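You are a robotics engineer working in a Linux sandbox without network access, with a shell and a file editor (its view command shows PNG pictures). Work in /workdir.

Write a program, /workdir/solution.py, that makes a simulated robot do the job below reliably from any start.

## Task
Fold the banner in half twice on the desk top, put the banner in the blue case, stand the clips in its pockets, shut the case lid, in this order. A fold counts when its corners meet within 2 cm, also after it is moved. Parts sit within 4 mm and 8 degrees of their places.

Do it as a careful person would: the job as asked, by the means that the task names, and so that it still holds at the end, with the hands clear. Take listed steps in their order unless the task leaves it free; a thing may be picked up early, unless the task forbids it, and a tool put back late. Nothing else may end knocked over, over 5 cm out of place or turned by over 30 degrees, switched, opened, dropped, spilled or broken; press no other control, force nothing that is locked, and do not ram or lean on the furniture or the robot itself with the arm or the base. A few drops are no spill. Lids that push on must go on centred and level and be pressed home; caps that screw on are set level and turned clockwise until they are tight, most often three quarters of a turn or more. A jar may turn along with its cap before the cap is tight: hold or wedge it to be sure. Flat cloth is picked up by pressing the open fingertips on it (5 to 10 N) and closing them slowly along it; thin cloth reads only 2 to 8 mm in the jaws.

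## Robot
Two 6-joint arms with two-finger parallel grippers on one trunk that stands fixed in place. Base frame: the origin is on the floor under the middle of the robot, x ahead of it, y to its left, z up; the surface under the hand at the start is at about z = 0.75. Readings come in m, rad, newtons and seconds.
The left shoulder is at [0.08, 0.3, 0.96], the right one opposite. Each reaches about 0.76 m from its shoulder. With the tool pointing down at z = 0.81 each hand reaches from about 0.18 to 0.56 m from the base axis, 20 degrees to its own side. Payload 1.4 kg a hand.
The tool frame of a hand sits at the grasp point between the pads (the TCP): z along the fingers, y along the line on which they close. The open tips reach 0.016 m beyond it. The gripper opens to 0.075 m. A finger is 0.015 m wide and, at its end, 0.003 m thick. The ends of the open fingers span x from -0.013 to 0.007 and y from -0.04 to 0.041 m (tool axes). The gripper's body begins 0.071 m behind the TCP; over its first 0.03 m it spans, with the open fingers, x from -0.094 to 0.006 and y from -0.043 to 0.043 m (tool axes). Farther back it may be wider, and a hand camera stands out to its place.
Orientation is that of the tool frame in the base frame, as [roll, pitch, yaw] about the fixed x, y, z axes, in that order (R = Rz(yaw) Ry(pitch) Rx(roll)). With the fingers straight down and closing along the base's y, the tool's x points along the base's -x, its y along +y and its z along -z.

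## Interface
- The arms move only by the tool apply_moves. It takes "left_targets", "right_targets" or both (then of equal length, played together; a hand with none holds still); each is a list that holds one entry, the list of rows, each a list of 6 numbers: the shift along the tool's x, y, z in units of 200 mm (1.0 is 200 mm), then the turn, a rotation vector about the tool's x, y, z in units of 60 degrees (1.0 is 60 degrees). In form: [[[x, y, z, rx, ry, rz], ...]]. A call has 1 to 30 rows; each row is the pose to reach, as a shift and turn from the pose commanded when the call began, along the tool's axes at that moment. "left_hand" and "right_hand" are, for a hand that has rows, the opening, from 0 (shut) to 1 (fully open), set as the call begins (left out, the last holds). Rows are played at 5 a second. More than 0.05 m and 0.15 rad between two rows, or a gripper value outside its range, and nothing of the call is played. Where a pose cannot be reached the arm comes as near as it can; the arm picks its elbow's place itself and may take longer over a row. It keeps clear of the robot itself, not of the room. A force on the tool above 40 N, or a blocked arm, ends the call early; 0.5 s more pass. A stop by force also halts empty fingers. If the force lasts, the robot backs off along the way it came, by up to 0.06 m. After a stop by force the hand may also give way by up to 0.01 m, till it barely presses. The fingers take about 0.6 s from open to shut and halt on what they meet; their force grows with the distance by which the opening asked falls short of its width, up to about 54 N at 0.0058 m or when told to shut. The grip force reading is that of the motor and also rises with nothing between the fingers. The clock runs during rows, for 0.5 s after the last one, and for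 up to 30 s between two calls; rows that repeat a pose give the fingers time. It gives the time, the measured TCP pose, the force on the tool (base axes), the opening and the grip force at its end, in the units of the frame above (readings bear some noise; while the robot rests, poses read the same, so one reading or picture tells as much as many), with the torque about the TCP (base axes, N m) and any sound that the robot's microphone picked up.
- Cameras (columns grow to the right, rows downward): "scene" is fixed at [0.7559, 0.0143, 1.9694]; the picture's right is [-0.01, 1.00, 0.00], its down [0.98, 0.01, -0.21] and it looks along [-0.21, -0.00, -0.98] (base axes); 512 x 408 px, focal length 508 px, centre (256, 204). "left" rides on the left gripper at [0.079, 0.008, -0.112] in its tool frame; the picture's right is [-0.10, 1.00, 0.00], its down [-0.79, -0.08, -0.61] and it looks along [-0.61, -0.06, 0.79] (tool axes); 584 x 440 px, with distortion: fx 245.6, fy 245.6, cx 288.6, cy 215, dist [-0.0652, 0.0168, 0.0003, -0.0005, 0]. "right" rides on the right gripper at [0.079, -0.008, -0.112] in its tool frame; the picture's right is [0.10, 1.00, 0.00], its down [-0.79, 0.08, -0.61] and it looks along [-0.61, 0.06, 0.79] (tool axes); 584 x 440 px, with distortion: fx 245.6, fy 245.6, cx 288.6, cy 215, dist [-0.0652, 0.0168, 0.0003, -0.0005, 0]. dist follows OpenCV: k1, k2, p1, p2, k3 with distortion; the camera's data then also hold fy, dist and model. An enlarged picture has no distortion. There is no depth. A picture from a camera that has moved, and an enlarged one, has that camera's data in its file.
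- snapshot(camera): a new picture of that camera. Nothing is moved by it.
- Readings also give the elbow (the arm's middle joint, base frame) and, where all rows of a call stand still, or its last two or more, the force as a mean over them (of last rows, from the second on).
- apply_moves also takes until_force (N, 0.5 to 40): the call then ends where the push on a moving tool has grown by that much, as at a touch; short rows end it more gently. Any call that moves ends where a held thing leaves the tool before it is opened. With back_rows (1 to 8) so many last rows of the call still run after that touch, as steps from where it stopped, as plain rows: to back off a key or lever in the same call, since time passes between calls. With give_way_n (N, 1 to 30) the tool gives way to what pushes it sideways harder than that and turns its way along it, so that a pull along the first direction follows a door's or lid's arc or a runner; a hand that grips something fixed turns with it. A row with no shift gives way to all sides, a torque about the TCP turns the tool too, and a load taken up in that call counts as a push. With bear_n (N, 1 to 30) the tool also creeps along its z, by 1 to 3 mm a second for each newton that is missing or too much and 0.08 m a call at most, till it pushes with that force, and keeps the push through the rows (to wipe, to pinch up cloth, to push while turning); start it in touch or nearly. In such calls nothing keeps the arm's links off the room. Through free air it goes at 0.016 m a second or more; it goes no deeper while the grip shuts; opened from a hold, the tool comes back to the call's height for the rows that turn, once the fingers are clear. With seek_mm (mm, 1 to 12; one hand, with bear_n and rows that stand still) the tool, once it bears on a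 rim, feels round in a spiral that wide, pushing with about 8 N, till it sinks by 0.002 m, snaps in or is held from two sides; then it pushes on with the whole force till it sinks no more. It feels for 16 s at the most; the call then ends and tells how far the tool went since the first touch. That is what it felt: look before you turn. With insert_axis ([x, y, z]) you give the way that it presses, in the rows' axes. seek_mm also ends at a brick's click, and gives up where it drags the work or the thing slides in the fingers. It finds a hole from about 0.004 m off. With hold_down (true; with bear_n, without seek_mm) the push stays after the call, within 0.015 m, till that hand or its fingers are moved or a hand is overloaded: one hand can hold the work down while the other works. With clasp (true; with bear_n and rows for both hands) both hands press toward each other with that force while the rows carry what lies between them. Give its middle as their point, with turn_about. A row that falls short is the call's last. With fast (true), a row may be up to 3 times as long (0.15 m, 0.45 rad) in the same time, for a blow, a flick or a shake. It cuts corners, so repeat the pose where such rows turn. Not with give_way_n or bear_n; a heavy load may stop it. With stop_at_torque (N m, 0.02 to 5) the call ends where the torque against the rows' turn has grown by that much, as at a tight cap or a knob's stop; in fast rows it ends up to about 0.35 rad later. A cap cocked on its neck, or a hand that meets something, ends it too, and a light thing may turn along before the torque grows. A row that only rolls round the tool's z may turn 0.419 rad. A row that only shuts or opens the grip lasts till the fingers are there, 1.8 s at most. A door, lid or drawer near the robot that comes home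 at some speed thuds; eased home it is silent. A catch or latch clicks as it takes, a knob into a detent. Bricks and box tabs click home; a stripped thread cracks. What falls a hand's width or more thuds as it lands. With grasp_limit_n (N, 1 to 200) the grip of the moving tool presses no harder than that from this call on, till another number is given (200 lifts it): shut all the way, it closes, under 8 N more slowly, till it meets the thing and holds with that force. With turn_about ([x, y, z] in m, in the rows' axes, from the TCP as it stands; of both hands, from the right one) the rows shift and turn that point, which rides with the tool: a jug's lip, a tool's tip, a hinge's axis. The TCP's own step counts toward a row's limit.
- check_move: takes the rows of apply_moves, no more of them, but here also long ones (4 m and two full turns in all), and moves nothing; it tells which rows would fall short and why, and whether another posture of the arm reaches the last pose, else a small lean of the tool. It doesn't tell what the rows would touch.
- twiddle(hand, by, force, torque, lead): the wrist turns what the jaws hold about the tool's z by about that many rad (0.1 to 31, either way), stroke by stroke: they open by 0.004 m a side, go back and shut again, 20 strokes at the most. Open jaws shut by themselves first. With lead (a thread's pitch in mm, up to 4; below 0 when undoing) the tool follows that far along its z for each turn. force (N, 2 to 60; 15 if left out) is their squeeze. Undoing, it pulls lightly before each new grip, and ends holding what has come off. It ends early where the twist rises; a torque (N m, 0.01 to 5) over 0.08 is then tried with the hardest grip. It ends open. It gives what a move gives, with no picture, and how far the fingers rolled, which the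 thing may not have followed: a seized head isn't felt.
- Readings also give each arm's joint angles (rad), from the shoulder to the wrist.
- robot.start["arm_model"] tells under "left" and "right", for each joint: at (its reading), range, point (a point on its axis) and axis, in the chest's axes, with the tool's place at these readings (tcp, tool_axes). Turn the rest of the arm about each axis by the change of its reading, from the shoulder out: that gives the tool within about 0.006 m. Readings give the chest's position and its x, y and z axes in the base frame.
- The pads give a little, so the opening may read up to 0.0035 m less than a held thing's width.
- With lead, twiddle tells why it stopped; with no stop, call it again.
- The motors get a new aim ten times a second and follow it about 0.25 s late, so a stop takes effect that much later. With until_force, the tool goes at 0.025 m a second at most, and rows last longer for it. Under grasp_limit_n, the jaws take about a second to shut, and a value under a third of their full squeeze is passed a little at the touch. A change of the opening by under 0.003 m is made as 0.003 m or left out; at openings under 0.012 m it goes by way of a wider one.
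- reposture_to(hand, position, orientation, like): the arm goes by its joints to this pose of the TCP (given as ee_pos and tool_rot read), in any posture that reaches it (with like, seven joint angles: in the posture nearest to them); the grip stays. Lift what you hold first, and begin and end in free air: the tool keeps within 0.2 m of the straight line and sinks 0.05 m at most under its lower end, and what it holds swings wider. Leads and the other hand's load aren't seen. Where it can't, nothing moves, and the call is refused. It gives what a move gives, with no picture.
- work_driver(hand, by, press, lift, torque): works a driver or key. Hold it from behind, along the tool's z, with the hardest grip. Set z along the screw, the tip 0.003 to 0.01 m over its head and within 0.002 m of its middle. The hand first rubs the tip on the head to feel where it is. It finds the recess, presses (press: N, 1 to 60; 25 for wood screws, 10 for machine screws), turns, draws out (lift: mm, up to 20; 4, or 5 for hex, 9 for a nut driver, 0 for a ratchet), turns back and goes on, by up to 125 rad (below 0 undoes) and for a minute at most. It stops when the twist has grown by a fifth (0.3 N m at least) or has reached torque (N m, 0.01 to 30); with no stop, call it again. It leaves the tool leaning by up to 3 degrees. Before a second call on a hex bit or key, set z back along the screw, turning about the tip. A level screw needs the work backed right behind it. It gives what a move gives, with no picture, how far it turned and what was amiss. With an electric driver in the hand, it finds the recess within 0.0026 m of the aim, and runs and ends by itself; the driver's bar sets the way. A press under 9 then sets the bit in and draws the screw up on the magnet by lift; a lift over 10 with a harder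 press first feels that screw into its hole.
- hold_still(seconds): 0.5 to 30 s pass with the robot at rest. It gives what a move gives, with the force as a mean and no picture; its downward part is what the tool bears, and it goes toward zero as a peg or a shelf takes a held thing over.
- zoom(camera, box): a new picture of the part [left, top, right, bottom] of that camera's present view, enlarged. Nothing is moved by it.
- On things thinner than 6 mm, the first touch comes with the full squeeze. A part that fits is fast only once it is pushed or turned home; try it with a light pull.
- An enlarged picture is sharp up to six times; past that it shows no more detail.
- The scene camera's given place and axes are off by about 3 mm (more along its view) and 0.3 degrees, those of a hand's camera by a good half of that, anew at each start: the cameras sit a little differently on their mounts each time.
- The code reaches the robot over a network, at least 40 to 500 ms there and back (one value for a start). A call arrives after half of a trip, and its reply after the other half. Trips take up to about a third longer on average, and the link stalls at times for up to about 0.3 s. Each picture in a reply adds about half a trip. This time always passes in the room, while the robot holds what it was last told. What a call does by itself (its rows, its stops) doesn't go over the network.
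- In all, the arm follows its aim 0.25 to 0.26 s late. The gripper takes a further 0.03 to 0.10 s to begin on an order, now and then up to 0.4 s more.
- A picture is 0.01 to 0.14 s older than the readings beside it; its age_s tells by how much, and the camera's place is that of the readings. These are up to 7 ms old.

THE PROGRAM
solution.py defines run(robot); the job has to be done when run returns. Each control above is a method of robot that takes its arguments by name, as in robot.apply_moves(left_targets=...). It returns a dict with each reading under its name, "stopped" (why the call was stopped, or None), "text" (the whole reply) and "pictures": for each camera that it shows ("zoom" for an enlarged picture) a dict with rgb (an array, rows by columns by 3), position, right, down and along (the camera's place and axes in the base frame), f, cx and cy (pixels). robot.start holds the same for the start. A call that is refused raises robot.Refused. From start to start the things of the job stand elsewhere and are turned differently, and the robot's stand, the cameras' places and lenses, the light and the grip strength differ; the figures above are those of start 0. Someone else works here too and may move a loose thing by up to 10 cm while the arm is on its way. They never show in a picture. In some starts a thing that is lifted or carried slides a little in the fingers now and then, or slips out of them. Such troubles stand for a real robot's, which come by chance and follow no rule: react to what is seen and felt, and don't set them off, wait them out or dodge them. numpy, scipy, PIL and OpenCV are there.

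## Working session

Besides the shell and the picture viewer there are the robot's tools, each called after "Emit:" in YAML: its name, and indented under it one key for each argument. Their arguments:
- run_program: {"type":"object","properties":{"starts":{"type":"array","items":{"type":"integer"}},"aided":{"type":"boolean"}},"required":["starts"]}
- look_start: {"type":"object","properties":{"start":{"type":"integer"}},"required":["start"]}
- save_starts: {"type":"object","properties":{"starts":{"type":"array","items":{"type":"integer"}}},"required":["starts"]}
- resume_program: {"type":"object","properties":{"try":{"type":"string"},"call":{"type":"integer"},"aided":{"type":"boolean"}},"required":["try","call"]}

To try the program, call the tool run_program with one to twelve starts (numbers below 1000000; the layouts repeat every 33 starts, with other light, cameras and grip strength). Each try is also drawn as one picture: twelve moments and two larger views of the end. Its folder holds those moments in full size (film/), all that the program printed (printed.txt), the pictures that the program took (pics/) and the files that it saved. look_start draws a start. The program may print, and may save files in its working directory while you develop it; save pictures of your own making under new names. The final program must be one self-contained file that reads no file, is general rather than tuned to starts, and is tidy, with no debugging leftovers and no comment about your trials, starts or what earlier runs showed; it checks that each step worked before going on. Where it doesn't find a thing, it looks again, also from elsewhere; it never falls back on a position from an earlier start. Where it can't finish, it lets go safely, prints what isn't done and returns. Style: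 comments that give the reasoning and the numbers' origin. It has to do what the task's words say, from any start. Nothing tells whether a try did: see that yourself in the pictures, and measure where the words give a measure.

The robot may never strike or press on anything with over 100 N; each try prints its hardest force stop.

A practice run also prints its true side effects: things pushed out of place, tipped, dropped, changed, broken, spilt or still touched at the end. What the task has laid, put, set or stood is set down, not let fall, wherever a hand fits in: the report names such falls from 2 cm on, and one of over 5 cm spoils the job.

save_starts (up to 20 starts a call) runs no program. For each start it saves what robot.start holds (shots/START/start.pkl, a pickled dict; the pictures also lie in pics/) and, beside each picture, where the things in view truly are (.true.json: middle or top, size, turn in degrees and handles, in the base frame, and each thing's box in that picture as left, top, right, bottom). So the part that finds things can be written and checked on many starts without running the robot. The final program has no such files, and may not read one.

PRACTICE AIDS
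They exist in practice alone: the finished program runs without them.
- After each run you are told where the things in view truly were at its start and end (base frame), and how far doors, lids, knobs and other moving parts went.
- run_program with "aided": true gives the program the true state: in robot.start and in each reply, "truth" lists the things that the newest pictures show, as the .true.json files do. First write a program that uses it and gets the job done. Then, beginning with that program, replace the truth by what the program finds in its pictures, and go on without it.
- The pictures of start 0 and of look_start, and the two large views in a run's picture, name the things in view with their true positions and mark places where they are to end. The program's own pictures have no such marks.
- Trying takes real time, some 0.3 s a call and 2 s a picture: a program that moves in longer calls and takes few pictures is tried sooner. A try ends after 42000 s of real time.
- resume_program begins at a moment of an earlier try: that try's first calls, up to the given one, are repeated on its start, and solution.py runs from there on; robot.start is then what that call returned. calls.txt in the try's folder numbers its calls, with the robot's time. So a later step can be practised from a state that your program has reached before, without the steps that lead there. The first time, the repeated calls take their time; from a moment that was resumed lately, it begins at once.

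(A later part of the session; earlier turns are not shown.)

```bash
cd /workdir && cat src/20_pictures.py src/25_fitting.py src/27_models.py src/30_bannerview.py
```

```text
# ---------------------------------------------------------------------------------------------
# Pictures
# ---------------------------------------------------------------------------------------------


class Camera:
    """A picture together with the place that it was taken from."""

    def __init__(self, picture):
        self.rgb = np.asarray(picture["rgb"])
        self.position = np.array(picture["position"], float)
        self.axes = np.array([picture["right"], picture["down"], picture["along"]], float).T
        self.focal = np.array([picture["f"], picture.get("fy", picture["f"])], float)
        # The given centre counts from the picture's corner, the pixel indices from a pixel's middle.
        self.centre = np.array([picture["cx"], picture["cy"]], float) - 0.5
        self.lens = np.array(picture.get("dist", np.zeros(5)), float)

    def moved(self, change, pivot):
        """This camera shifted by change[:3] and turned about the pivot by change[3:]."""
        camera, spin = copy(self), turn(change[3:])
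        camera.position, camera.axes = pivot + spin @ (self.position - pivot) + change[:3], spin @ self.axes
        return camera

    def pixels(self, points):
        local = (np.asarray(points) - self.position) @ self.axes
        depth = np.maximum(local[..., 2], 1e-3)
        x, y = np.clip(local[..., 0] / depth, -3, 3), np.clip(local[..., 1] / depth, -3, 3)
        k1, k2, p1, p2, k3 = self.lens
        r2 = x * x + y * y
        radial = 1 + r2 * (k1 + r2 * (k2 + r2 * k3))
        bent = np.stack([x * radial + 2 * p1 * x * y + p2 * (r2 + 2 * x * x),
                         y * radial + p1 * (r2 + 2 * y * y) + 2 * p2 * x * y], -1)
        return bent * self.focal + self.centre

    def rays(self, pixels):
        flat = ((np.asarray(pixels, float) - self.centre) / self.focal).reshape(-1, 1, 2)
        straight = cv2.undistortPoints(flat, np.eye(3), self.lens).reshape(-1, 2)
        return np.column_stack([straight, np.ones(len(straight))]) @ self.axes.T

    def on_plane(self, pixels, height):
        rays = self.rays(pixels)
        reach = (DESK_Z + height - self.position[2]) / np.minimum(rays[:, 2], -1e-3)
        return (self.position + rays * reach[:, None])[:, :2]

    def sample(self, image, points, outside=0):
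        """The values of an image of this camera where the points (an array of rows and columns) show."""
        where = self.pixels(points).astype(np.float32)
        return cv2.remap(image, where[..., 0], where[..., 1], cv2.INTER_LINEAR, borderValue=(outside,) * 4)


def tints(rgb):
    """Logarithmic red-to-green and blue-to-green ratios, which shadows leave alone, and the brightness."""
    logs = np.log(cv2.GaussianBlur(rgb.astype(np.float32), (0, 0), 0.6) + 6)
    return logs[..., 0] - logs[..., 1], logs[..., 2] - logs[..., 1], logs.mean(-1)


def purpleness(rgb):
    """About 0.55 on the banner's ground, 0.15 on its print and near 0 on desk, robot, case and clips."""
    red, blue, _ = tints(rgb)
    return np.where(blue > -0.05, 0.55 * blue + 0.83 * red, np.minimum(0.55 * blue + 0.83 * red, 0)).astype(np.float32)


def blueness(rgb):
    """1 on the case, about a half on the banner and 0 on the desk, grey things and clips."""
    red, blue, _ = tints(rgb)
    return np.clip((blue - red - 0.1) / 0.7, 0, 1)


def orangeness(rgb):
    """1 on the clips and 0 on the desk."""
    red, blue, _ = tints(rgb)
    return np.clip((red - blue - 0.55) / 0.6, 0, 1)


def disc(radius):
    return cv2.getStructuringElement(cv2.MORPH_ELLIPSE, (2 * radius + 1, 2 * radius + 1))


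def fill_hull(mask, pixels):
    cv2.fillConvexPoly(mask, cv2.convexHull(np.clip(pixels, -4000, 4000).round().astype(np.int32)), 1)


def box_corners(low, high):
    return np.array(list(product(*zip(low, high))))


class Chart:
    """A level rectangle over the desk as a grid of cells: rows run along x, columns along y."""

    def __init__(self, low, high, height=0.0, cell=0.001):
        self.low, self.cell = np.array(low, float), cell
        x, y = (np.arange(low[k], high[k], cell) for k in (0, 1))
        self.points = np.stack([*np.meshgrid(x, y, indexing="ij"), np.full((len(x), len(y)), DESK_Z + height)], -1)

    def read(self, image, places):
        """An image's values at places on the desk."""
        cells = (np.asarray(places) - self.low) / self.cell
        return ndimage.map_coordinates(image, np.moveaxis(cells, -1, 0), order=1)

    def outline(self, mask):
        """The longest outline in a mask, counterclockwise on the desk."""
        contours, _ = cv2.findContours(mask.astype(np.uint8), cv2.RETR_EXTERNAL, cv2.CHAIN_APPROX_NONE)
        line = self.low + max(contours, key=len)[:, 0, ::-1] * self.cell
        return line if cv2.contourArea(line.astype(np.float32), True) > 0 else line[::-1]
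# ---------------------------------------------------------------------------------------------
# Fitting box models to pictures
# ---------------------------------------------------------------------------------------------


class Solid:
    """A thing made of boxes, each either in the thing's colour (paint 1) or not (paint 0)."""

    def __init__(self, middles, axes, halves, paints, counts):
        self.middles, self.axes, self.halves, self.paints, self.counts = middles, axes, halves, paints, counts

    @classmethod
    def of(cls, boxes, spacing):
        """From (low corner, high corner, paint) triples; edges are sampled about every spacing metres."""
        low, high, paints = (np.array(column, float) for column in zip(*boxes))
        halves = (high - low) / 2
        counts = np.round(2 * halves / spacing).astype(int)
        return cls((low + high) / 2, np.tile(np.eye(3), (len(boxes), 1, 1)), halves, paints, counts)

    def placed(self, origin, axes):
        return Solid(origin + self.middles @ axes.T, axes @ self.axes, self.halves, self.paints, self.counts)

    def as_screen(self):
        """This solid as something that only hides others."""
        return Solid(self.middles, self.axes, self.halves, 0 * self.paints, 0 * self.counts)

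    def __add__(self, other):
        return Solid(*(np.concatenate([mine, theirs]) for mine, theirs in zip(vars(self).values(), vars(other).values())))

    def edges(self):
        """Points along all edges, and the edges' directions."""
        box, along, spots = edge_pattern(self.counts.tobytes())
        points = self.middles[box] + np.einsum("nij,nj->ni", self.axes[box], spots * self.halves[box])
        return points, self.axes[box, :, along]

    def trace(self, origin, rays):
        """The paint that each ray meets first, and after how many ray lengths."""
        starts = np.einsum("bi,bij->bj", origin - self.middles, self.axes)
        paint, depth = np.zeros(len(rays)), np.full(len(rays), np.inf)
        for start, axes, half, own in zip(starts, self.axes, self.halves, self.paints):
            slowness = 1 / (rays @ axes + 1e-12)
            middle, spread = -start * slowness, half * np.abs(slowness)
            enter, leave = (middle - spread).max(1), (middle + spread).min(1)
            hit = (enter < leave) & (enter > 0) & (enter < depth)
            paint[hit], depth[hit] = own, enter[hit]
        return paint, depth


@lru_cache(maxsize=None)
def edge_pattern(counts):
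    """For each sample on the edges of boxes: its box, the axis of its edge and its place in half sizes."""
    rows = []
    for box, count in enumerate(np.frombuffer(counts, int).reshape(-1, 3)):
        for along, first, second in product(range(3), (-1, 1), (-1, 1)):
            for share in (np.arange(count[along]) + 0.5) / max(count[along], 1):
                rows.append([box, along, *np.roll([2 * share - 1, first, second], along)])
    rows = np.array(rows)
    return rows[:, 0].astype(int), rows[:, 1].astype(int), rows[:, 2:]


def look_up(image, pixels):
    pixels = pixels.astype(np.float32)
    return cv2.remap(image, pixels[..., 0], pixels[..., 1], cv2.INTER_CUBIC, borderMode=cv2.BORDER_REPLICATE)


class EdgeMatch:
    """Where the colour edges of a solid show in a picture, searched across the places where they are expected."""

    def __init__(self, solid, camera, colour, reach, hidden=None):
        points, directions = solid.edges()
        pixels = camera.pixels(points)
        normals = camera.pixels(points + 1e-3 * directions) - pixels
        normals = normals[:, ::-1] * [-1, 1] / (np.linalg.norm(normals, axis=1, keepdims=True) + 1e-9)
        inside = ((pixels > 3) & (pixels < np.array(colour.shape[::-1]) - 4)).all(1)
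        inside &= (points - camera.position) @ camera.axes[:, 2] > 0.03
        if hidden is not None:
            inside &= look_up(hidden.astype(np.float32), pixels[None])[0] < 0.5
        index = np.flatnonzero(inside)
        index = index[solid.trace(camera.position, points[index] - camera.position)[1] > 0.998]
        self.index, self.expected = index[:0], 0
        if len(index) == 0:
            return
        sides = [solid.trace(camera.position, camera.rays(pixels[index] + step * normals[index]))[0] for step in (0.2, -0.2)]
        rise = sides[0] - sides[1]
        index, normals = index[rise != 0], (normals[index] * rise[:, None])[rise != 0]
        self.expected = len(index)
        if len(index) == 0:
            return
        # Of the steps toward the thing's colour, the nearest clear one is taken.
        steps = np.arange(-reach - 1.5, reach + 1.6, 0.5)
        profile = look_up(colour, pixels[index, None] + steps[None, :, None] * normals[:, None])
        gain, steps = profile[:, 6:] - profile[:, :-6], steps[3:-3]
        best = (gain * (1 - 0.5 * np.abs(steps) / reach)).argmax(1)
        spots = pixels[index] + steps[best, None] * normals
        # Blur mixes the two sides' colours linearly, so their shares give the edge to a fraction of a pixel.
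        steps = np.arange(-2.5, 2.6, 0.5)
        mix = look_up(camera.rgb.astype(np.float32), spots[:, None] + steps[None, :, None] * normals[:, None])
        contrast = mix[:, -1] - mix[:, 0]
        share = np.einsum("nsc,nc->ns", mix - mix[:, :1], contrast) / ((contrast**2).sum(1, keepdims=True) + 1)
        spots += (2.5 - 0.5 * (np.clip(share, 0, 1).sum(1) - 0.5))[:, None] * normals
        clear = gain[np.arange(len(best)), best] > 0.35
        if hidden is not None:
            clear &= look_up(hidden.astype(np.float32), spots[None])[0] < 0.5
        self.index, self.spots, self.normals = index[clear], spots[clear], normals[clear]

    def misfit(self, points, camera):
        if len(self.index) == 0:
            return np.zeros(0)
        return ((camera.pixels(points[self.index]) - self.spots) * self.normals).sum(1)


def fit_edges(build, guess, spread, colour, reaches, hidden=None):
    """Adjust numbers till the (solid, camera) pair that build makes of them fits the edges in the picture.

    spread tells how far off each guess may be. Returns the numbers, their covariance,
    and the share of the expected edges that were found in their place.
    """
    guess, spread = np.array(guess, float), np.array(spread, float)
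    change = np.zeros(len(guess))

    def misfit(change):
        solid, camera = build(guess + change * spread)
        return match.misfit(solid.edges()[0], camera)

    for reach in reaches:
        match = EdgeMatch(*build(guess + change * spread), colour, reach, hidden)
        best = least_squares(lambda c: np.append(misfit(c), 0.5 * c), change, loss="cauchy",
                             f_scale=max(0.5, reach / 5), max_nfev=10)
        change = best.x
    # Neighbouring edge points err alike, so each counts as if it were off by two pixels.
    covariance = np.linalg.inv(best.jac.T @ best.jac / 2**2 + np.eye(len(guess))) * np.outer(spread, spread)
    return guess + change * spread, covariance, (np.abs(misfit(change)) < 1.5).sum() / max(match.expected, 12)
# ---------------------------------------------------------------------------------------------
# The case and the clips
# ---------------------------------------------------------------------------------------------

# The case's own frame lies on the desk under its middle, with x toward the hinge.
# The sizes were measured by fitting these boxes to pictures from many sides.
CASE_HALF, CASE_INSIDE, CASE_RIM, CASE_FLOOR = 0.1277, 0.125, 0.041, 0.004
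FRAME_TOP, DIVIDER_X = 0.012, (-0.0675, -0.0625)
POCKET_X, POCKET_YS, POCKET_HALF = -0.0962, (-0.09, -0.03, 0.03, 0.09), (0.0137, 0.0212)
HINGE = np.array([0.131, 0.0, 0.046])
LID_OPEN, LID_LENGTH = np.radians(105), 0.258
TAB_END, TAB_HALF = 0.28, 0.03
CLIP_HALF, CLIP_HEIGHT, CLIP_WALL = (0.02, 0.0125), 0.03, 0.004


def case_body():
    """Floor, divider, walls, rounded corners and the grey frame. The pockets' edges show at the frame's top."""
    outer, inner, end, foot = CASE_HALF, CASE_INSIDE, 0.122, 0.003
    boxes = [([-inner, -inner, foot], [inner, inner, CASE_FLOOR], 1),
             ([DIVIDER_X[0], -inner, foot], [DIVIDER_X[1], inner, FRAME_TOP + 0.002], 1)]
    for near, far in ((-outer, -inner), (inner, outer)):
        boxes += [([near, -end, foot], [far, end, CASE_RIM], 1), ([-end, near, foot], [end, far, CASE_RIM], 1)]
    for x, y in product((-0.124, 0.124), repeat=2):
        boxes.append(([x - 0.0022, y - 0.0022, foot], [x + 0.0022, y + 0.0022, CASE_RIM], 1))
    front, back = POCKET_X - POCKET_HALF[0], POCKET_X + POCKET_HALF[0]
    for near, far in ((-inner, front), (back, DIVIDER_X[0])):
        boxes.append(([near, -inner, CASE_FLOOR], [far, inner, FRAME_TOP], 0))
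    cuts = [-inner] + [y + side * POCKET_HALF[1] for y in POCKET_YS for side in (-1, 1)] + [inner]
    boxes += [([front, cuts[k], CASE_FLOOR], [back, cuts[k + 1], FRAME_TOP], k % 2) for k in range(len(cuts) - 1)]
    return Solid.of(boxes, 0.007)


CASE_BODY = case_body()
# The lid as it lies when shut, seen from the hinge.
CASE_LID = Solid.of([([-LID_LENGTH, -0.1272, -0.002], [-0.001, 0.1272, 0.002], 1)], 0.007)


class Case:
    """Where the case stands and how far its lid is open."""

    def __init__(self, x, y, yaw, lid=LID_OPEN):
        self.place, self.yaw, self.lid = np.array([x, y]), yaw, lid

    def point(self, local):
        return at(self.place, 0) + np.asarray(local) @ yawed(self.yaw).T

    def local(self, points):
        return (np.asarray(points) - at(self.place, 0)) @ yawed(self.yaw)

    def solid(self):
        return (CASE_BODY + CASE_LID.placed(HINGE, turn([0, self.lid, 0]))).placed(at(self.place, 0), yawed(self.yaw))

    def on_lid(self, radius, y=0.0, above=0.0):
        """The point of the lid this far from the hinge."""
        return self.point(HINGE + turn([0, self.lid, 0]) @ [-radius, y, above])

    def clearance(self, hand, pose, walls=True):
        """How far the arm stays from the lid, and from the case's body."""
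        middles, radii = arm_spheres(hand, pose)
        local = self.local(middles)
        from_hinge = (local - HINGE) @ turn([0, self.lid, 0])
        beyond = [np.abs(from_hinge + [TAB_END / 2, 0, 0]) - [TAB_END / 2, CASE_HALF, 0.004]]
        if walls:
            beyond.append(np.abs(local) - [CASE_HALF, CASE_HALF, CASE_RIM])
        return float((np.linalg.norm(np.maximum(beyond, 0), axis=-1) - radii).min())


# A clip is a channel that is open upward and at its ends; its frame lies under its middle, x along it.
CLIP = Solid.of([([-CLIP_HALF[0], near, 0], [CLIP_HALF[0], far, top], 1) for near, far, top in (
    (-CLIP_HALF[1], CLIP_WALL - CLIP_HALF[1], CLIP_HEIGHT), (CLIP_HALF[1] - CLIP_WALL, CLIP_HALF[1], CLIP_HEIGHT),
    (CLIP_WALL - CLIP_HALF[1], CLIP_HALF[1] - CLIP_WALL, CLIP_WALL))], 0.003)
# ---------------------------------------------------------------------------------------------
# Seeing the banner
# ---------------------------------------------------------------------------------------------

# Measured on the flat banner: its sides, and the middle of the pale stripe inside each short side.
LONG, SHORT, STRIPE = 0.40, 0.30, 0.03


class Tip:
    """A pointed place of the banner's outline, with the two edges that leave it."""

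    def __init__(self, place, edges, index=0):
        self.place, self.edges, self.index = place, edges, index
        self.inward = unit(edges[0] + edges[1])
        self.angle = float(np.arccos(np.clip(edges[0] @ edges[1], -1, 1)))
        self.missing = 0.0  # how much of the point is cut off, as where it is tucked under

    @classmethod
    def square(cls, place, inward):
        return cls(place, [heading(bearing(inward) + side * np.pi / 4) for side in (-1, 1)])


class BannerView:
    """The banner's outline on the desk and the tips of that outline, from one picture."""

    def __init__(self, camera, low, high, height=0.002):
        self.camera = camera
        self.chart = chart = Chart(low, high, height)
        self.tint = camera.sample(np.where(camera.hidden, 0, purpleness(camera.rgb)), chart.points)
        self.hidden = cv2.dilate(camera.sample(camera.hidden.astype(np.uint8), chart.points, 1), disc(4))
        self.hidden[[0, 1, -2, -1]] = self.hidden[:, [0, 1, -2, -1]] = 1
        ground = cv2.morphologyEx((self.tint > 0.3).astype(np.uint8), cv2.MORPH_OPEN, disc(1))
        # The print is too pale to tell from the floor by itself, but it is never far from the ground colour.
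        mask = ground | (cv2.morphologyEx(ground, cv2.MORPH_CLOSE, disc(11)) & (self.tint > 0.06))
        labels, count = ndimage.label(ndimage.binary_fill_holes(cv2.morphologyEx(mask, cv2.MORPH_CLOSE, disc(2))))
        sizes = np.bincount(labels.ravel(), minlength=2)[1:]
        self.mask = labels == 1 + sizes.argmax()
        self.area = sizes.max() * chart.cell**2
        self.found = self.area > 4e-4
        self.tips = []
        if self.found:
            self.middle = chart.points[self.mask][:, :2].mean(0)
            self.line = self._even(chart.outline(self.mask))
            self.seen = chart.read(self.hidden, self.line) == 0
            self.tips = self._find_tips()

    @staticmethod
    def _even(line):
        """The outline smoothed and with one point for each millimetre."""
        line = ndimage.gaussian_filter1d(line, 1.5, axis=0, mode="wrap")
        line = np.vstack([line, line[:1]])
        run = np.append(0, np.cumsum(np.linalg.norm(np.diff(line, axis=0), axis=1)))
        steps = np.arange(0, run[-1], 0.001)
        return np.column_stack([np.interp(steps, run, line[:, k]) for k in (0, 1)])

    def stretch(self, first, last):
        """The outline from one index to another, counterclockwise."""
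        return self.line[np.arange(first, first + (last - first) % len(self.line) + 1) % len(self.line)]

    def _find_tips(self):
        line = self.line
        ahead, behind = np.roll(line, -18, 0) - line, np.roll(line, 18, 0) - line
        opening = (np.arctan2(behind[:, 1], behind[:, 0]) - np.arctan2(ahead[:, 1], ahead[:, 0])) % (2 * np.pi)
        sharpest = (opening == ndimage.minimum_filter1d(opening, 31, mode="wrap")) & (opening < np.radians(140))
        return [self._tip_at(index) for index in np.flatnonzero(sharpest & self.seen)]

    def _tip_at(self, index):
        sides = [self.line[(index + sign * np.arange(5, 26)) % len(self.line)] for sign in (1, -1)]
        edges = [unit(side[10:].mean(0) - side[:10].mean(0)) for side in sides]
        tip = Tip(self.line[index], edges, index)
        if tip.angle > np.radians(150):
            tip.inward = across(unit(edges[0] - edges[1]))
        return tip

    def tip_toward(self, direction):
        """The place of the outline that sticks out farthest in a direction."""
        index = int(np.argmax(self.line @ direction))
        return min([tip for tip in self.tips if norm(tip.place - self.line[index]) < 0.012] or [self._tip_at(index)],
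                   key=lambda tip: tip.angle)

    def corner(self, expected, within):
        """The square corner that lies turned like the expected one and near it, or None.

        It is where the two edges meet, which blur and a curled point disturb less than the outline's very end.
        """
        if not self.found:
            return None
        near = self.seen & (np.linalg.norm(self.line - expected.place, axis=1) < within + 0.03)
        index = int(np.argmin(np.where(near, self.line @ expected.inward, np.inf)))
        place = np.zeros(2)
        for sign, along, inward in ((1, *expected.edges), (-1, *expected.edges[::-1])):
            run = (index + sign * np.arange(10, 50)) % len(self.line)
            points = self.line[run[self.seen[run]]]
            if len(points) < 12 or (points[-1] - points[0]) @ along < 0.0007 * len(points):
                return None
            place += inward * np.median(points @ inward)
        corner = Tip(place, expected.edges, index)
        corner.missing = max(0.0, (self.line[index] - place) @ expected.inward)
        return corner if near[index] and norm(place - expected.place) < within else None

    def printed(self, corners):
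        """The share of the banner within a convex figure that is pale print."""
        figure = np.zeros(self.mask.shape, np.uint8)
        fill_hull(figure, ((np.array(corners) - self.chart.low) / self.chart.cell)[:, ::-1])
        inside = (figure & cv2.erode(self.mask.astype(np.uint8), disc(4))) > 0
        return ((self.tint < 0.35) & inside).sum() / max(inside.sum(), 1)

    def striped_edge(self, start, end):
        """The two ends of the uppermost layer's short side, told by its stripe, or None if that doesn't show.

        The side is expected to run from start to end with the banner on its left.
        """
        along, length = unit(end - start), norm(end - start)
        runs, depths = np.arange(-0.04, length + 0.04, 0.001), np.arange(-0.015, 0.08, 0.001)
        tint = self.chart.read(self.tint, start + runs[:, None, None] * along + depths[:, None] * across(along))
        # The stripe is 8 mm wide and has the ground colour on both sides.
        ridge = np.minimum(tint[:, :-18], tint[:, 18:]) - tint[:, 9:-9]
        ridge, depths = ndimage.gaussian_filter1d(np.clip(ridge, -0.1, 0.4), 2.0, axis=1), depths[9:-9]
        # The path through it that gathers most while it wanders little.
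        total, before = np.zeros(ridge.shape), np.zeros(ridge.shape, int)
        for row in range(len(runs)):
            ways = np.array([np.roll(total[row - 1], 1) - 0.1, total[row - 1], np.roll(total[row - 1], -1) - 0.1])
            ways[0, 0] = ways[2, -1] = -np.inf
            before[row], total[row] = ways.argmax(0) - 1, np.maximum(ways.max(0), 0) + ridge[row] - 0.1
        last, column = np.unravel_index(total.argmax(), total.shape)
        path = []
        for row in range(last, -1, -1):
            if total[row, column] <= 0:
                break
            path.append(start + runs[row] * along + (depths[column] - STRIPE) * across(along))
            column += before[row, column]
        return (path[-1], path[0]) if len(path) > 600 * length else None
```

```bash
cd /workdir && cat src/35_clipview.py src/40_eyes.py src/45_calibration.py src/48_crew.py
```

```text
# ---------------------------------------------------------------------------------------------
# Seeing the clips
# ---------------------------------------------------------------------------------------------


class Clip:
    """Where a clip stands on the desk; its yaw is that of its length, and counts up to half a turn."""

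    def __init__(self, x, y, yaw, foot=0.0):
        self.place, self.yaw, self.foot = np.array([x, y]), yaw, foot

    def solid(self):
        return CLIP.placed(at(self.place, self.foot), yawed(self.yaw))

    def corners(self):
        half = np.array([*CLIP_HALF, CLIP_HEIGHT])
        return at(self.place, self.foot) + box_corners(half * [-1, -1, 0], half) @ yawed(self.yaw).T


def orange_patches(camera):
    """The orange patches that are about as large as a clip on the desk would show there, as (place, mask)."""
    orange = ((orangeness(camera.rgb) > 0.5) & ~camera.hidden).astype(np.uint8)
    count, labels, stats, middles = cv2.connectedComponentsWithStats(cv2.morphologyEx(orange, cv2.MORPH_CLOSE, disc(1)))
    patches = []
    for label in range(1, count):
        place = camera.on_plane(middles[label][None], CLIP_HEIGHT / 2)[0]
        expected = cv2.contourArea(cv2.convexHull(camera.pixels(Clip(*place, 0).corners()).astype(np.float32)))
        if 0.3 * expected < stats[label, cv2.CC_STAT_AREA] < 2.5 * expected:
            patches.append((place, labels == label))
    return patches


def fit_clip(camera, place, mask, foot_doubt=0.001):
    """The clip that shows as this patch, and the share of its outline that was found."""
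    def overlap(yaw):
        drawn = np.zeros(mask.shape, np.uint8)
        fill_hull(drawn, camera.pixels(Clip(*place, yaw).corners()))
        return (mask & (drawn > 0)).sum() / (mask | (drawn > 0)).sum()

    yaw = max(np.arange(0, np.pi, np.pi / 12), key=overlap)
    size = np.sqrt(mask.sum())
    numbers, _, found = fit_edges(lambda v: (Clip(*v).solid(), camera), [*place, yaw, 0], [0.01, 0.01, 0.3, foot_doubt],
                                  orangeness(camera.rgb), (max(3, size / 6), max(3, size / 12), 3), camera.hidden)
    return Clip(*numbers), found
# ---------------------------------------------------------------------------------------------
# Looking
# ---------------------------------------------------------------------------------------------

# Drawn back and aside, the hands hide least of the desk from the scene camera.
PARKED = {hand: (np.array([0.16, 0.5 * SIDE[hand], 1.0]), tool(0.9 * SIDE[hand])) for hand in HANDS}


class Eyes:
    """Takes pictures with the cameras' true places, and keeps track of the case."""

    def __init__(self, robot, arms):
        self.robot, self.arms = robot, arms
        self.overview = Camera(robot.start["pictures"]["scene"])
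        self.scene_error = np.zeros(6)
        self.mount_error = {hand: np.zeros(6) for hand in HANDS}
        self.case = self.first_case = None

    def scene(self, points=None):
        """A picture of the scene camera, enlarged to just hold the given points."""
        if points is None:
            camera = Camera(self.robot.snapshot(camera="scene")["pictures"]["scene"])
        else:
            pixels, size = self.overview.pixels(points), np.array(self.overview.rgb.shape[1::-1])
            low = np.clip(np.floor(pixels.min(0)) - 3, 0, size - 20)
            high = np.clip(np.ceil(pixels.max(0)) + 4, low + 20, size)
            camera = Camera(self.robot.zoom(camera="scene", box=[int(v) for v in (*low, *high)])["pictures"]["zoom"])
        camera = camera.moved(self.scene_error, self.overview.position)
        camera.hidden = self._behind_arms(camera, HANDS)
        return camera

    def from_hand(self, hand):
        arms = self.arms
        camera = Camera(self.robot.snapshot(camera=hand)["pictures"][hand])
        (read_at, read_axes), (point, axes) = arms.reading(hand), arms.pose(hand)
        camera = camera.moved(np.append(point - read_at, turn_between(read_axes, axes)), read_at)
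        camera = camera.moved((self.mount_error[hand].reshape(2, 3) @ axes.T).ravel(), point)
        # The outline of fingers and gripper, traced in a picture and taken back into the tool's axes.
        mask = np.zeros(camera.rgb.shape[:2], np.uint8)
        finger = np.array([[0.007, 0, 0.017], [0.007, 0.004, 0.017], [-0.005, 0.016, -0.015], [-0.028, 0.06, -0.038],
                           [-0.045, 0.05, -0.055], [-0.045, 0, -0.04]]) + [0, arms.gap(hand) / 2, 0]
        body = np.array([[x, y, z] for x, z in ((-0.03, -0.038), (-0.06, -0.13)) for y in (-0.075, 0.075)])
        for part in (finger, finger * [1, -1, 1], body):
            fill_hull(mask, camera.pixels(point + part @ axes.T))
        camera.hidden = cv2.dilate(mask, disc(3)) > 0
        return camera

    def _behind_arms(self, camera, hands):
        """The pixels that the arms may hide, from generous boxes round their links."""
        mask = np.zeros(camera.rgb.shape[:2], np.uint8)
        cube = box_corners([-1] * 3, [1] * 3)
        for hand in hands:
            point, axes = self.arms.pose(hand)
            chain = [np.append(ARM_ROOT[hand], SHOULDER_Z), np.array(self.arms.state[hand + "_elbow"]),
                     point - axes @ (WRIST_TO_TCP + [0, 0, WRIST_LINK]), point - axes @ (WRIST_TO_TCP - [0, 0, 0.05])]
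            for start, end, girth in zip(chain, chain[1:], (0.04, 0.04, 0.05)):
                fill_hull(mask, camera.pixels(np.vstack([start + girth * cube, end + girth * cube])))
            half = self.arms.gap(hand) / 2
            fingers = np.vstack([box_corners([-0.013, -half - 0.004, 0], [0.007, half + 0.004, TIP]),
                                 box_corners([-0.085, -0.06, -0.11], [0.006, 0.06, -0.06])])
            for part in (fingers, box_corners([0, -0.03, -0.16], [0.105, 0.03, -0.09])):
                fill_hull(mask, camera.pixels(point + part @ axes.T))
        return mask > 0

    def find_case(self):
        """Look for the case all over the desk, and fit it in an enlarged picture. The hands should be parked."""
        camera = self.scene()
        colour = blueness(camera.rgb)
        chart = Chart([0.1, -0.9], [0.8, 0.5], FRAME_TOP, 0.005)
        seen = camera.sample(np.where(camera.hidden, 0, colour - 0.5).astype(np.float32), chart.points)
        # From above it is a blue square with a grey frame round four pockets, and bare desk before and beside it.
        offsets = np.stack(np.meshgrid(*[np.arange(-0.22, 0.221, 0.005)] * 2, indexing="ij"), -1)
        yaws, scores = np.radians(np.arange(-36, 37, 6)), []
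        for yaw in yaws:
            x, y = np.moveaxis(offsets @ yawed(yaw)[:2, :2], -1, 0)
            out = np.maximum(abs(x), abs(y)) - CASE_HALF
            pocket = (abs(x - POCKET_X) < POCKET_HALF[0]) & (np.abs(y[..., None] - POCKET_YS).min(-1) < POCKET_HALF[1])
            pattern = np.select([(out > 0.02) & (out < 0.05) & (x < 0), out > 0, pocket, x < DIVIDER_X[0]], [-1, 0, 2, -2], 1)
            scores.append(cv2.filter2D(seen, -1, pattern.astype(np.float32), borderType=cv2.BORDER_CONSTANT))
        score, yaw = np.max(scores, 0), yaws[np.argmax(scores, 0)]
        peaks = np.argwhere(score == ndimage.maximum_filter(score, 9))
        peaks = sorted(map(tuple, peaks), key=lambda peak: -score[peak])[:6]
        # Other blue things look much the same at this coarse scale; the edges tell them apart.
        fits = [self._fit_case(camera, [*chart.points[peak][:2], yaw[peak]], (8, 5, 3)) for peak in peaks]
        guess = max(fits, key=lambda fit: fit[2])[0]
        camera = self.scene(Case(*guess).point(box_corners([-0.16, -0.16, 0], [0.2, 0.16, 0.1])))
        numbers, _, found = self._fit_case(camera, guess, (12, 6, 3))
        log('case', numbers.round(4), round(found, 2), [round(f[2], 2) for f in fits])
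        if found > 0.5:
            self.case = Case(*numbers)
            self.first_case = self.first_case or self.case
        return found > 0.5

    @staticmethod
    def _fit_case(camera, guess, reaches):
        return fit_edges(lambda v: (Case(*v).solid(), camera), guess, [0.03, 0.03, 0.2], blueness(camera.rgb), reaches, camera.hidden)

    def register(self, camera, pivot, spread, reaches):
        """How a camera has to be shifted and turned to see the case where it stands."""
        solid = self.case.solid()
        return fit_edges(lambda change: (solid, camera.moved(change, pivot)), np.zeros(6), spread,
                         blueness(camera.rgb), reaches, camera.hidden)

    def desk(self, low, high):
        """An enlarged picture of a part of the desk, in which the lid with its purple label and orange tab is masked."""
        camera = self.scene(box_corners(at(low, 0), at(high, 0.03)))
        mask = camera.hidden.astype(np.uint8)
        for length, half in ((LID_LENGTH, CASE_HALF), (TAB_END + 0.015, TAB_HALF + 0.015)):
            corners = product((0, length), (-half, half), (-0.005, 0.005))
            fill_hull(mask, camera.pixels([self.case.on_lid(*corner) for corner in corners]))
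        camera.hidden = mask > 0
        return camera

    def banner(self):
        """The banner as it lies on the desk to the left of the case."""
        low, high = self.first_case.place + [-0.21, 0.1], self.first_case.place + [0.36, 0.84]
        return BannerView(self.desk(low, high), low, high)

    def corner(self, hand, expected, within, height=0.002):
        """A corner of the banner near an expected one, as that hand's camera shows it, or None."""
        view = BannerView(self.from_hand(hand), expected.place - within - 0.06, expected.place + within + 0.06, height)
        corner = view.corner(expected, within)
        dbg_corner(view, expected, corner, hand)
        return corner

    def clips(self):
        """The clips that stand on the desk to the left of the case."""
        camera = self.desk(self.first_case.place + [-0.22, 0.13], self.first_case.place + [0.45, 1.0])
        fits = [fit_clip(camera, *patch) for patch in orange_patches(camera)]
        log('clips', [(c.place.round(3), round(np.degrees(c.yaw)), round(f, 2)) for c, f in fits])
        return [clip for clip, found in fits if found > 0.3]
# ---------------------------------------------------------------------------------------------
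# Calibration: the hands lie several degrees from where they read, almost wholly through zero errors
# of the joints. A few looks at the case from each hand tell these, and the cameras' own errors.
# ---------------------------------------------------------------------------------------------

# Places of the TCP in the case's frame and the spots looked at: near ones first, all well above banner and clips.
VIEWPOINTS = {
    "right": [([-0.11, 0.0, 0.16], [-0.03, 0.0, 0.0]), ([-0.03, -0.12, 0.14], [-0.02, 0.0, 0.0]),
              ([-0.08, 0.27, 0.16], [-0.02, 0.0, 0.0])],
    "left": [([-0.12, 0.22, 0.17], [-0.02, 0.0, 0.0]), ([0.03, 0.3, 0.17], [0.0, 0.0, 0.0]),
             ([-0.12, 0.46, 0.2], [0.0, 0.0, 0.0])],
}


def looking_pose(hand, point, target):
    """A pose at the point whose camera has the target in the half of its picture that the fingers leave free."""
    way = target - point - UP * 0.11
    yaw = bearing(way)
    out = outward(hand, point)
    yaw = out + np.clip(wrap(yaw - out), -1.6, 1.6)
    tilt = max(0.0, np.arctan2(norm(way[:2]) + 0.08, -way[2]) - 0.35)
    return within_reach(hand, (point, tool(yaw, min(tilt, 0.8))))


class Calibration:
    """A linear least-squares estimate of the case's place, the scene camera's error and each arm's errors."""

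    def __init__(self, eyes):
        self.eyes, self.case = eyes, eyes.case
        mount = [0.0017] * 3 + [0.003] * 3
        spread = np.concatenate([[0.03, 0.03, 0.05], [0.003] * 3 + [0.005] * 3, [0.035] * 6, mount, [0.035] * 6, mount])
        self.normal, self.pull = np.diag(spread**-2.0), np.zeros(len(spread))
        self.slots = {"scene": slice(3, 9), "left": slice(9, 21), "right": slice(21, 33)}
        self.errors = np.zeros(len(spread))

    def add(self, name, effect, pivot, change, covariance):
        """Take in that a camera, as now corrected, still needed this change to fit the case."""
        rows = np.zeros((6, len(self.errors)))
        rows[:, self.slots[name]] = effect
        rows[:2, :2] = -np.eye(2)
        rows[:, 2] = -np.array([*across(pivot[:2] - self.case.place), 0, 0, 0, 1])
        weighted = rows.T @ np.linalg.inv(covariance)
        self.normal += weighted @ rows
        self.pull += weighted @ (change + rows @ self.errors)
        self.errors = np.linalg.solve(self.normal, self.pull)
        eyes = self.eyes
        eyes.case = Case(*self.case.place + self.errors[:2], self.case.yaw + self.errors[2])
        eyes.scene_error = self.errors[self.slots["scene"]]
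        for hand in HANDS:
            zero_error, eyes.mount_error[hand] = self.errors[self.slots[hand]].reshape(2, 6)
            eyes.arms.set_zero_error(hand, zero_error)

    def add_scene(self):
        eyes = self.eyes
        camera = eyes.scene(eyes.case.point(box_corners([-0.15, -0.15, 0], [0.2, 0.15, 0.1])))
        change, covariance, found = eyes.register(camera, camera.position, [0.02] * 6, (6, 3))
        log('cal scene', (change[:3]*1000).round(1), np.degrees(change[3:]).round(2), round(found, 2))
        if found > 0.4:
            self.add("scene", np.eye(6), camera.position, change, covariance)

    def add_view(self, hand, first):
        """Returns whether the case was made out."""
        eyes, arms = self.eyes, self.eyes.arms
        camera, (point, axes) = eyes.from_hand(hand), arms.pose(hand)
        # Before the first view is in, the picture may be thirty pixels off: several guesses are followed up.
        guesses = [np.zeros(6)]
        if first:
            guesses += [np.append(np.zeros(3), 0.06 * sign * axis) for axis in camera.axes.T for sign in (1, -1)]
        for guess in guesses:
            change, covariance, found = eyes.register(camera.moved(guess, point), point, [0.015] * 3 + [0.08] * 3,
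                                                      (24, 14, 8, 4, 3) if first else (10, 6, 4, 3))
            log('cal', hand, (change[:3]*1000).round(1), np.degrees(change[3:]+guess[3:]).round(2), round(found, 2))
            if found > 0.6:
                effect = jacobian(hand, arms.joints(hand))
                # Backlash, largest in the first joint, makes each posture a little different.
                play = effect @ np.diag(np.array([0.006, 0.003, 0.003, 0.003, 0.003, 0.003])**2) @ effect.T
                self.add(hand, np.hstack([effect, np.kron(np.eye(2), axes)]), point, change + guess, covariance + play)
                return True
        return False


def calibrate(eyes):
    arms = eyes.arms
    calibration = Calibration(eyes)
    calibration.add_scene()
    for hand in ("right", "left"):
        seen = 0
        for place, target in VIEWPOINTS[hand]:
            arms.go(hand, looking_pose(hand, eyes.case.point(place), eyes.case.point(target)), gap=0.0, speed=0.4, wait=1)
            seen += calibration.add_view(hand, seen == 0)
        arms.go(hand, PARKED[hand], speed=0.4)
# ---------------------------------------------------------------------------------------------
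# Getting about
# ---------------------------------------------------------------------------------------------

TRAVEL_HEIGHT = 0.14  # of the TCP, clear of the case's walls, the clips and the crumpled banner


def raised(pose, by):
    return pose[0] + UP * by, pose[1]


class Crew:
    """Arms and eyes together: what every step of the job builds on."""

    def __init__(self, arms, eyes):
        self.arms, self.eyes = arms, eyes

    @property
    def case(self):
        return self.eyes.case

    @property
    def edge(self):
        """The desk's near edge, which the case stands a little way behind."""
        return self.eyes.first_case.place[0] - 0.175

    def route(self, hand, goal, height):
        """Rows to a goal: up, round and down, drawn back toward the robot as far as the open lid requires."""
        start = self.arms.aim[hand]

        def aloft(pose, back):
            point = np.append(pose[0][:2], max(pose[0][2], DESK_Z + height))
            if back == 0:
                return within_reach(hand, (point, pose[1]))
            point[0] = max(point[0] - back, min(point[0], 0.28))
            return upright(hand, point, yaw_of(pose[1]))

        def leg(a, b, speed, between=blend):
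            count = int(np.ceil(stride(a, b) / (ROW_TIME * speed) - 0.01))
            return [within_reach(hand, between(a, b, step / count)) for step in range(1, count + 1)]

        best, most = None, -np.inf
        enough = min(0.035, *(self.case.clearance(hand, pose, walls=False) - 0.003 for pose in (start, goal)))
        for back in (0, 0.06, 0.12, 0.2, 0.3):
            corners = [start, aloft(start, 0), aloft(start, back), aloft(goal, back), aloft(goal, 0), goal]
            # The arm trails its rows and so cuts corners, which matters most on the way up and down.
            rows = leg(*corners[0:2], 0.22) + leg(*corners[1:3], 0.3)
            rows += leg(*corners[2:4], 0.42, lambda a, b, share: swung(hand, a, b, share))
            rows += leg(*corners[3:5], 0.3) + leg(*corners[4:6], 0.18) + [goal]
            room = min(self.case.clearance(hand, pose, walls=False) for pose in rows)
            if room > most:
                best, most = rows, room
            if room >= enough:
                break
        if most < 0.015: log('TIGHT ROUTE', hand, round(most, 3), round(enough, 3))
        return best

    def travel(self, goals, gaps=None, height=TRAVEL_HEIGHT, wait=0):
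        rows = {hand: self.route(hand, goal, height) for hand, goal in goals.items()}
        return self.arms.play_all(rows, gaps, wait)

    def park(self, hands=HANDS):
        away = {hand: PARKED[hand] for hand in hands if stride(self.arms.aim[hand], PARKED[hand]) > 0.01}
        if away:
            self.travel(away)
```

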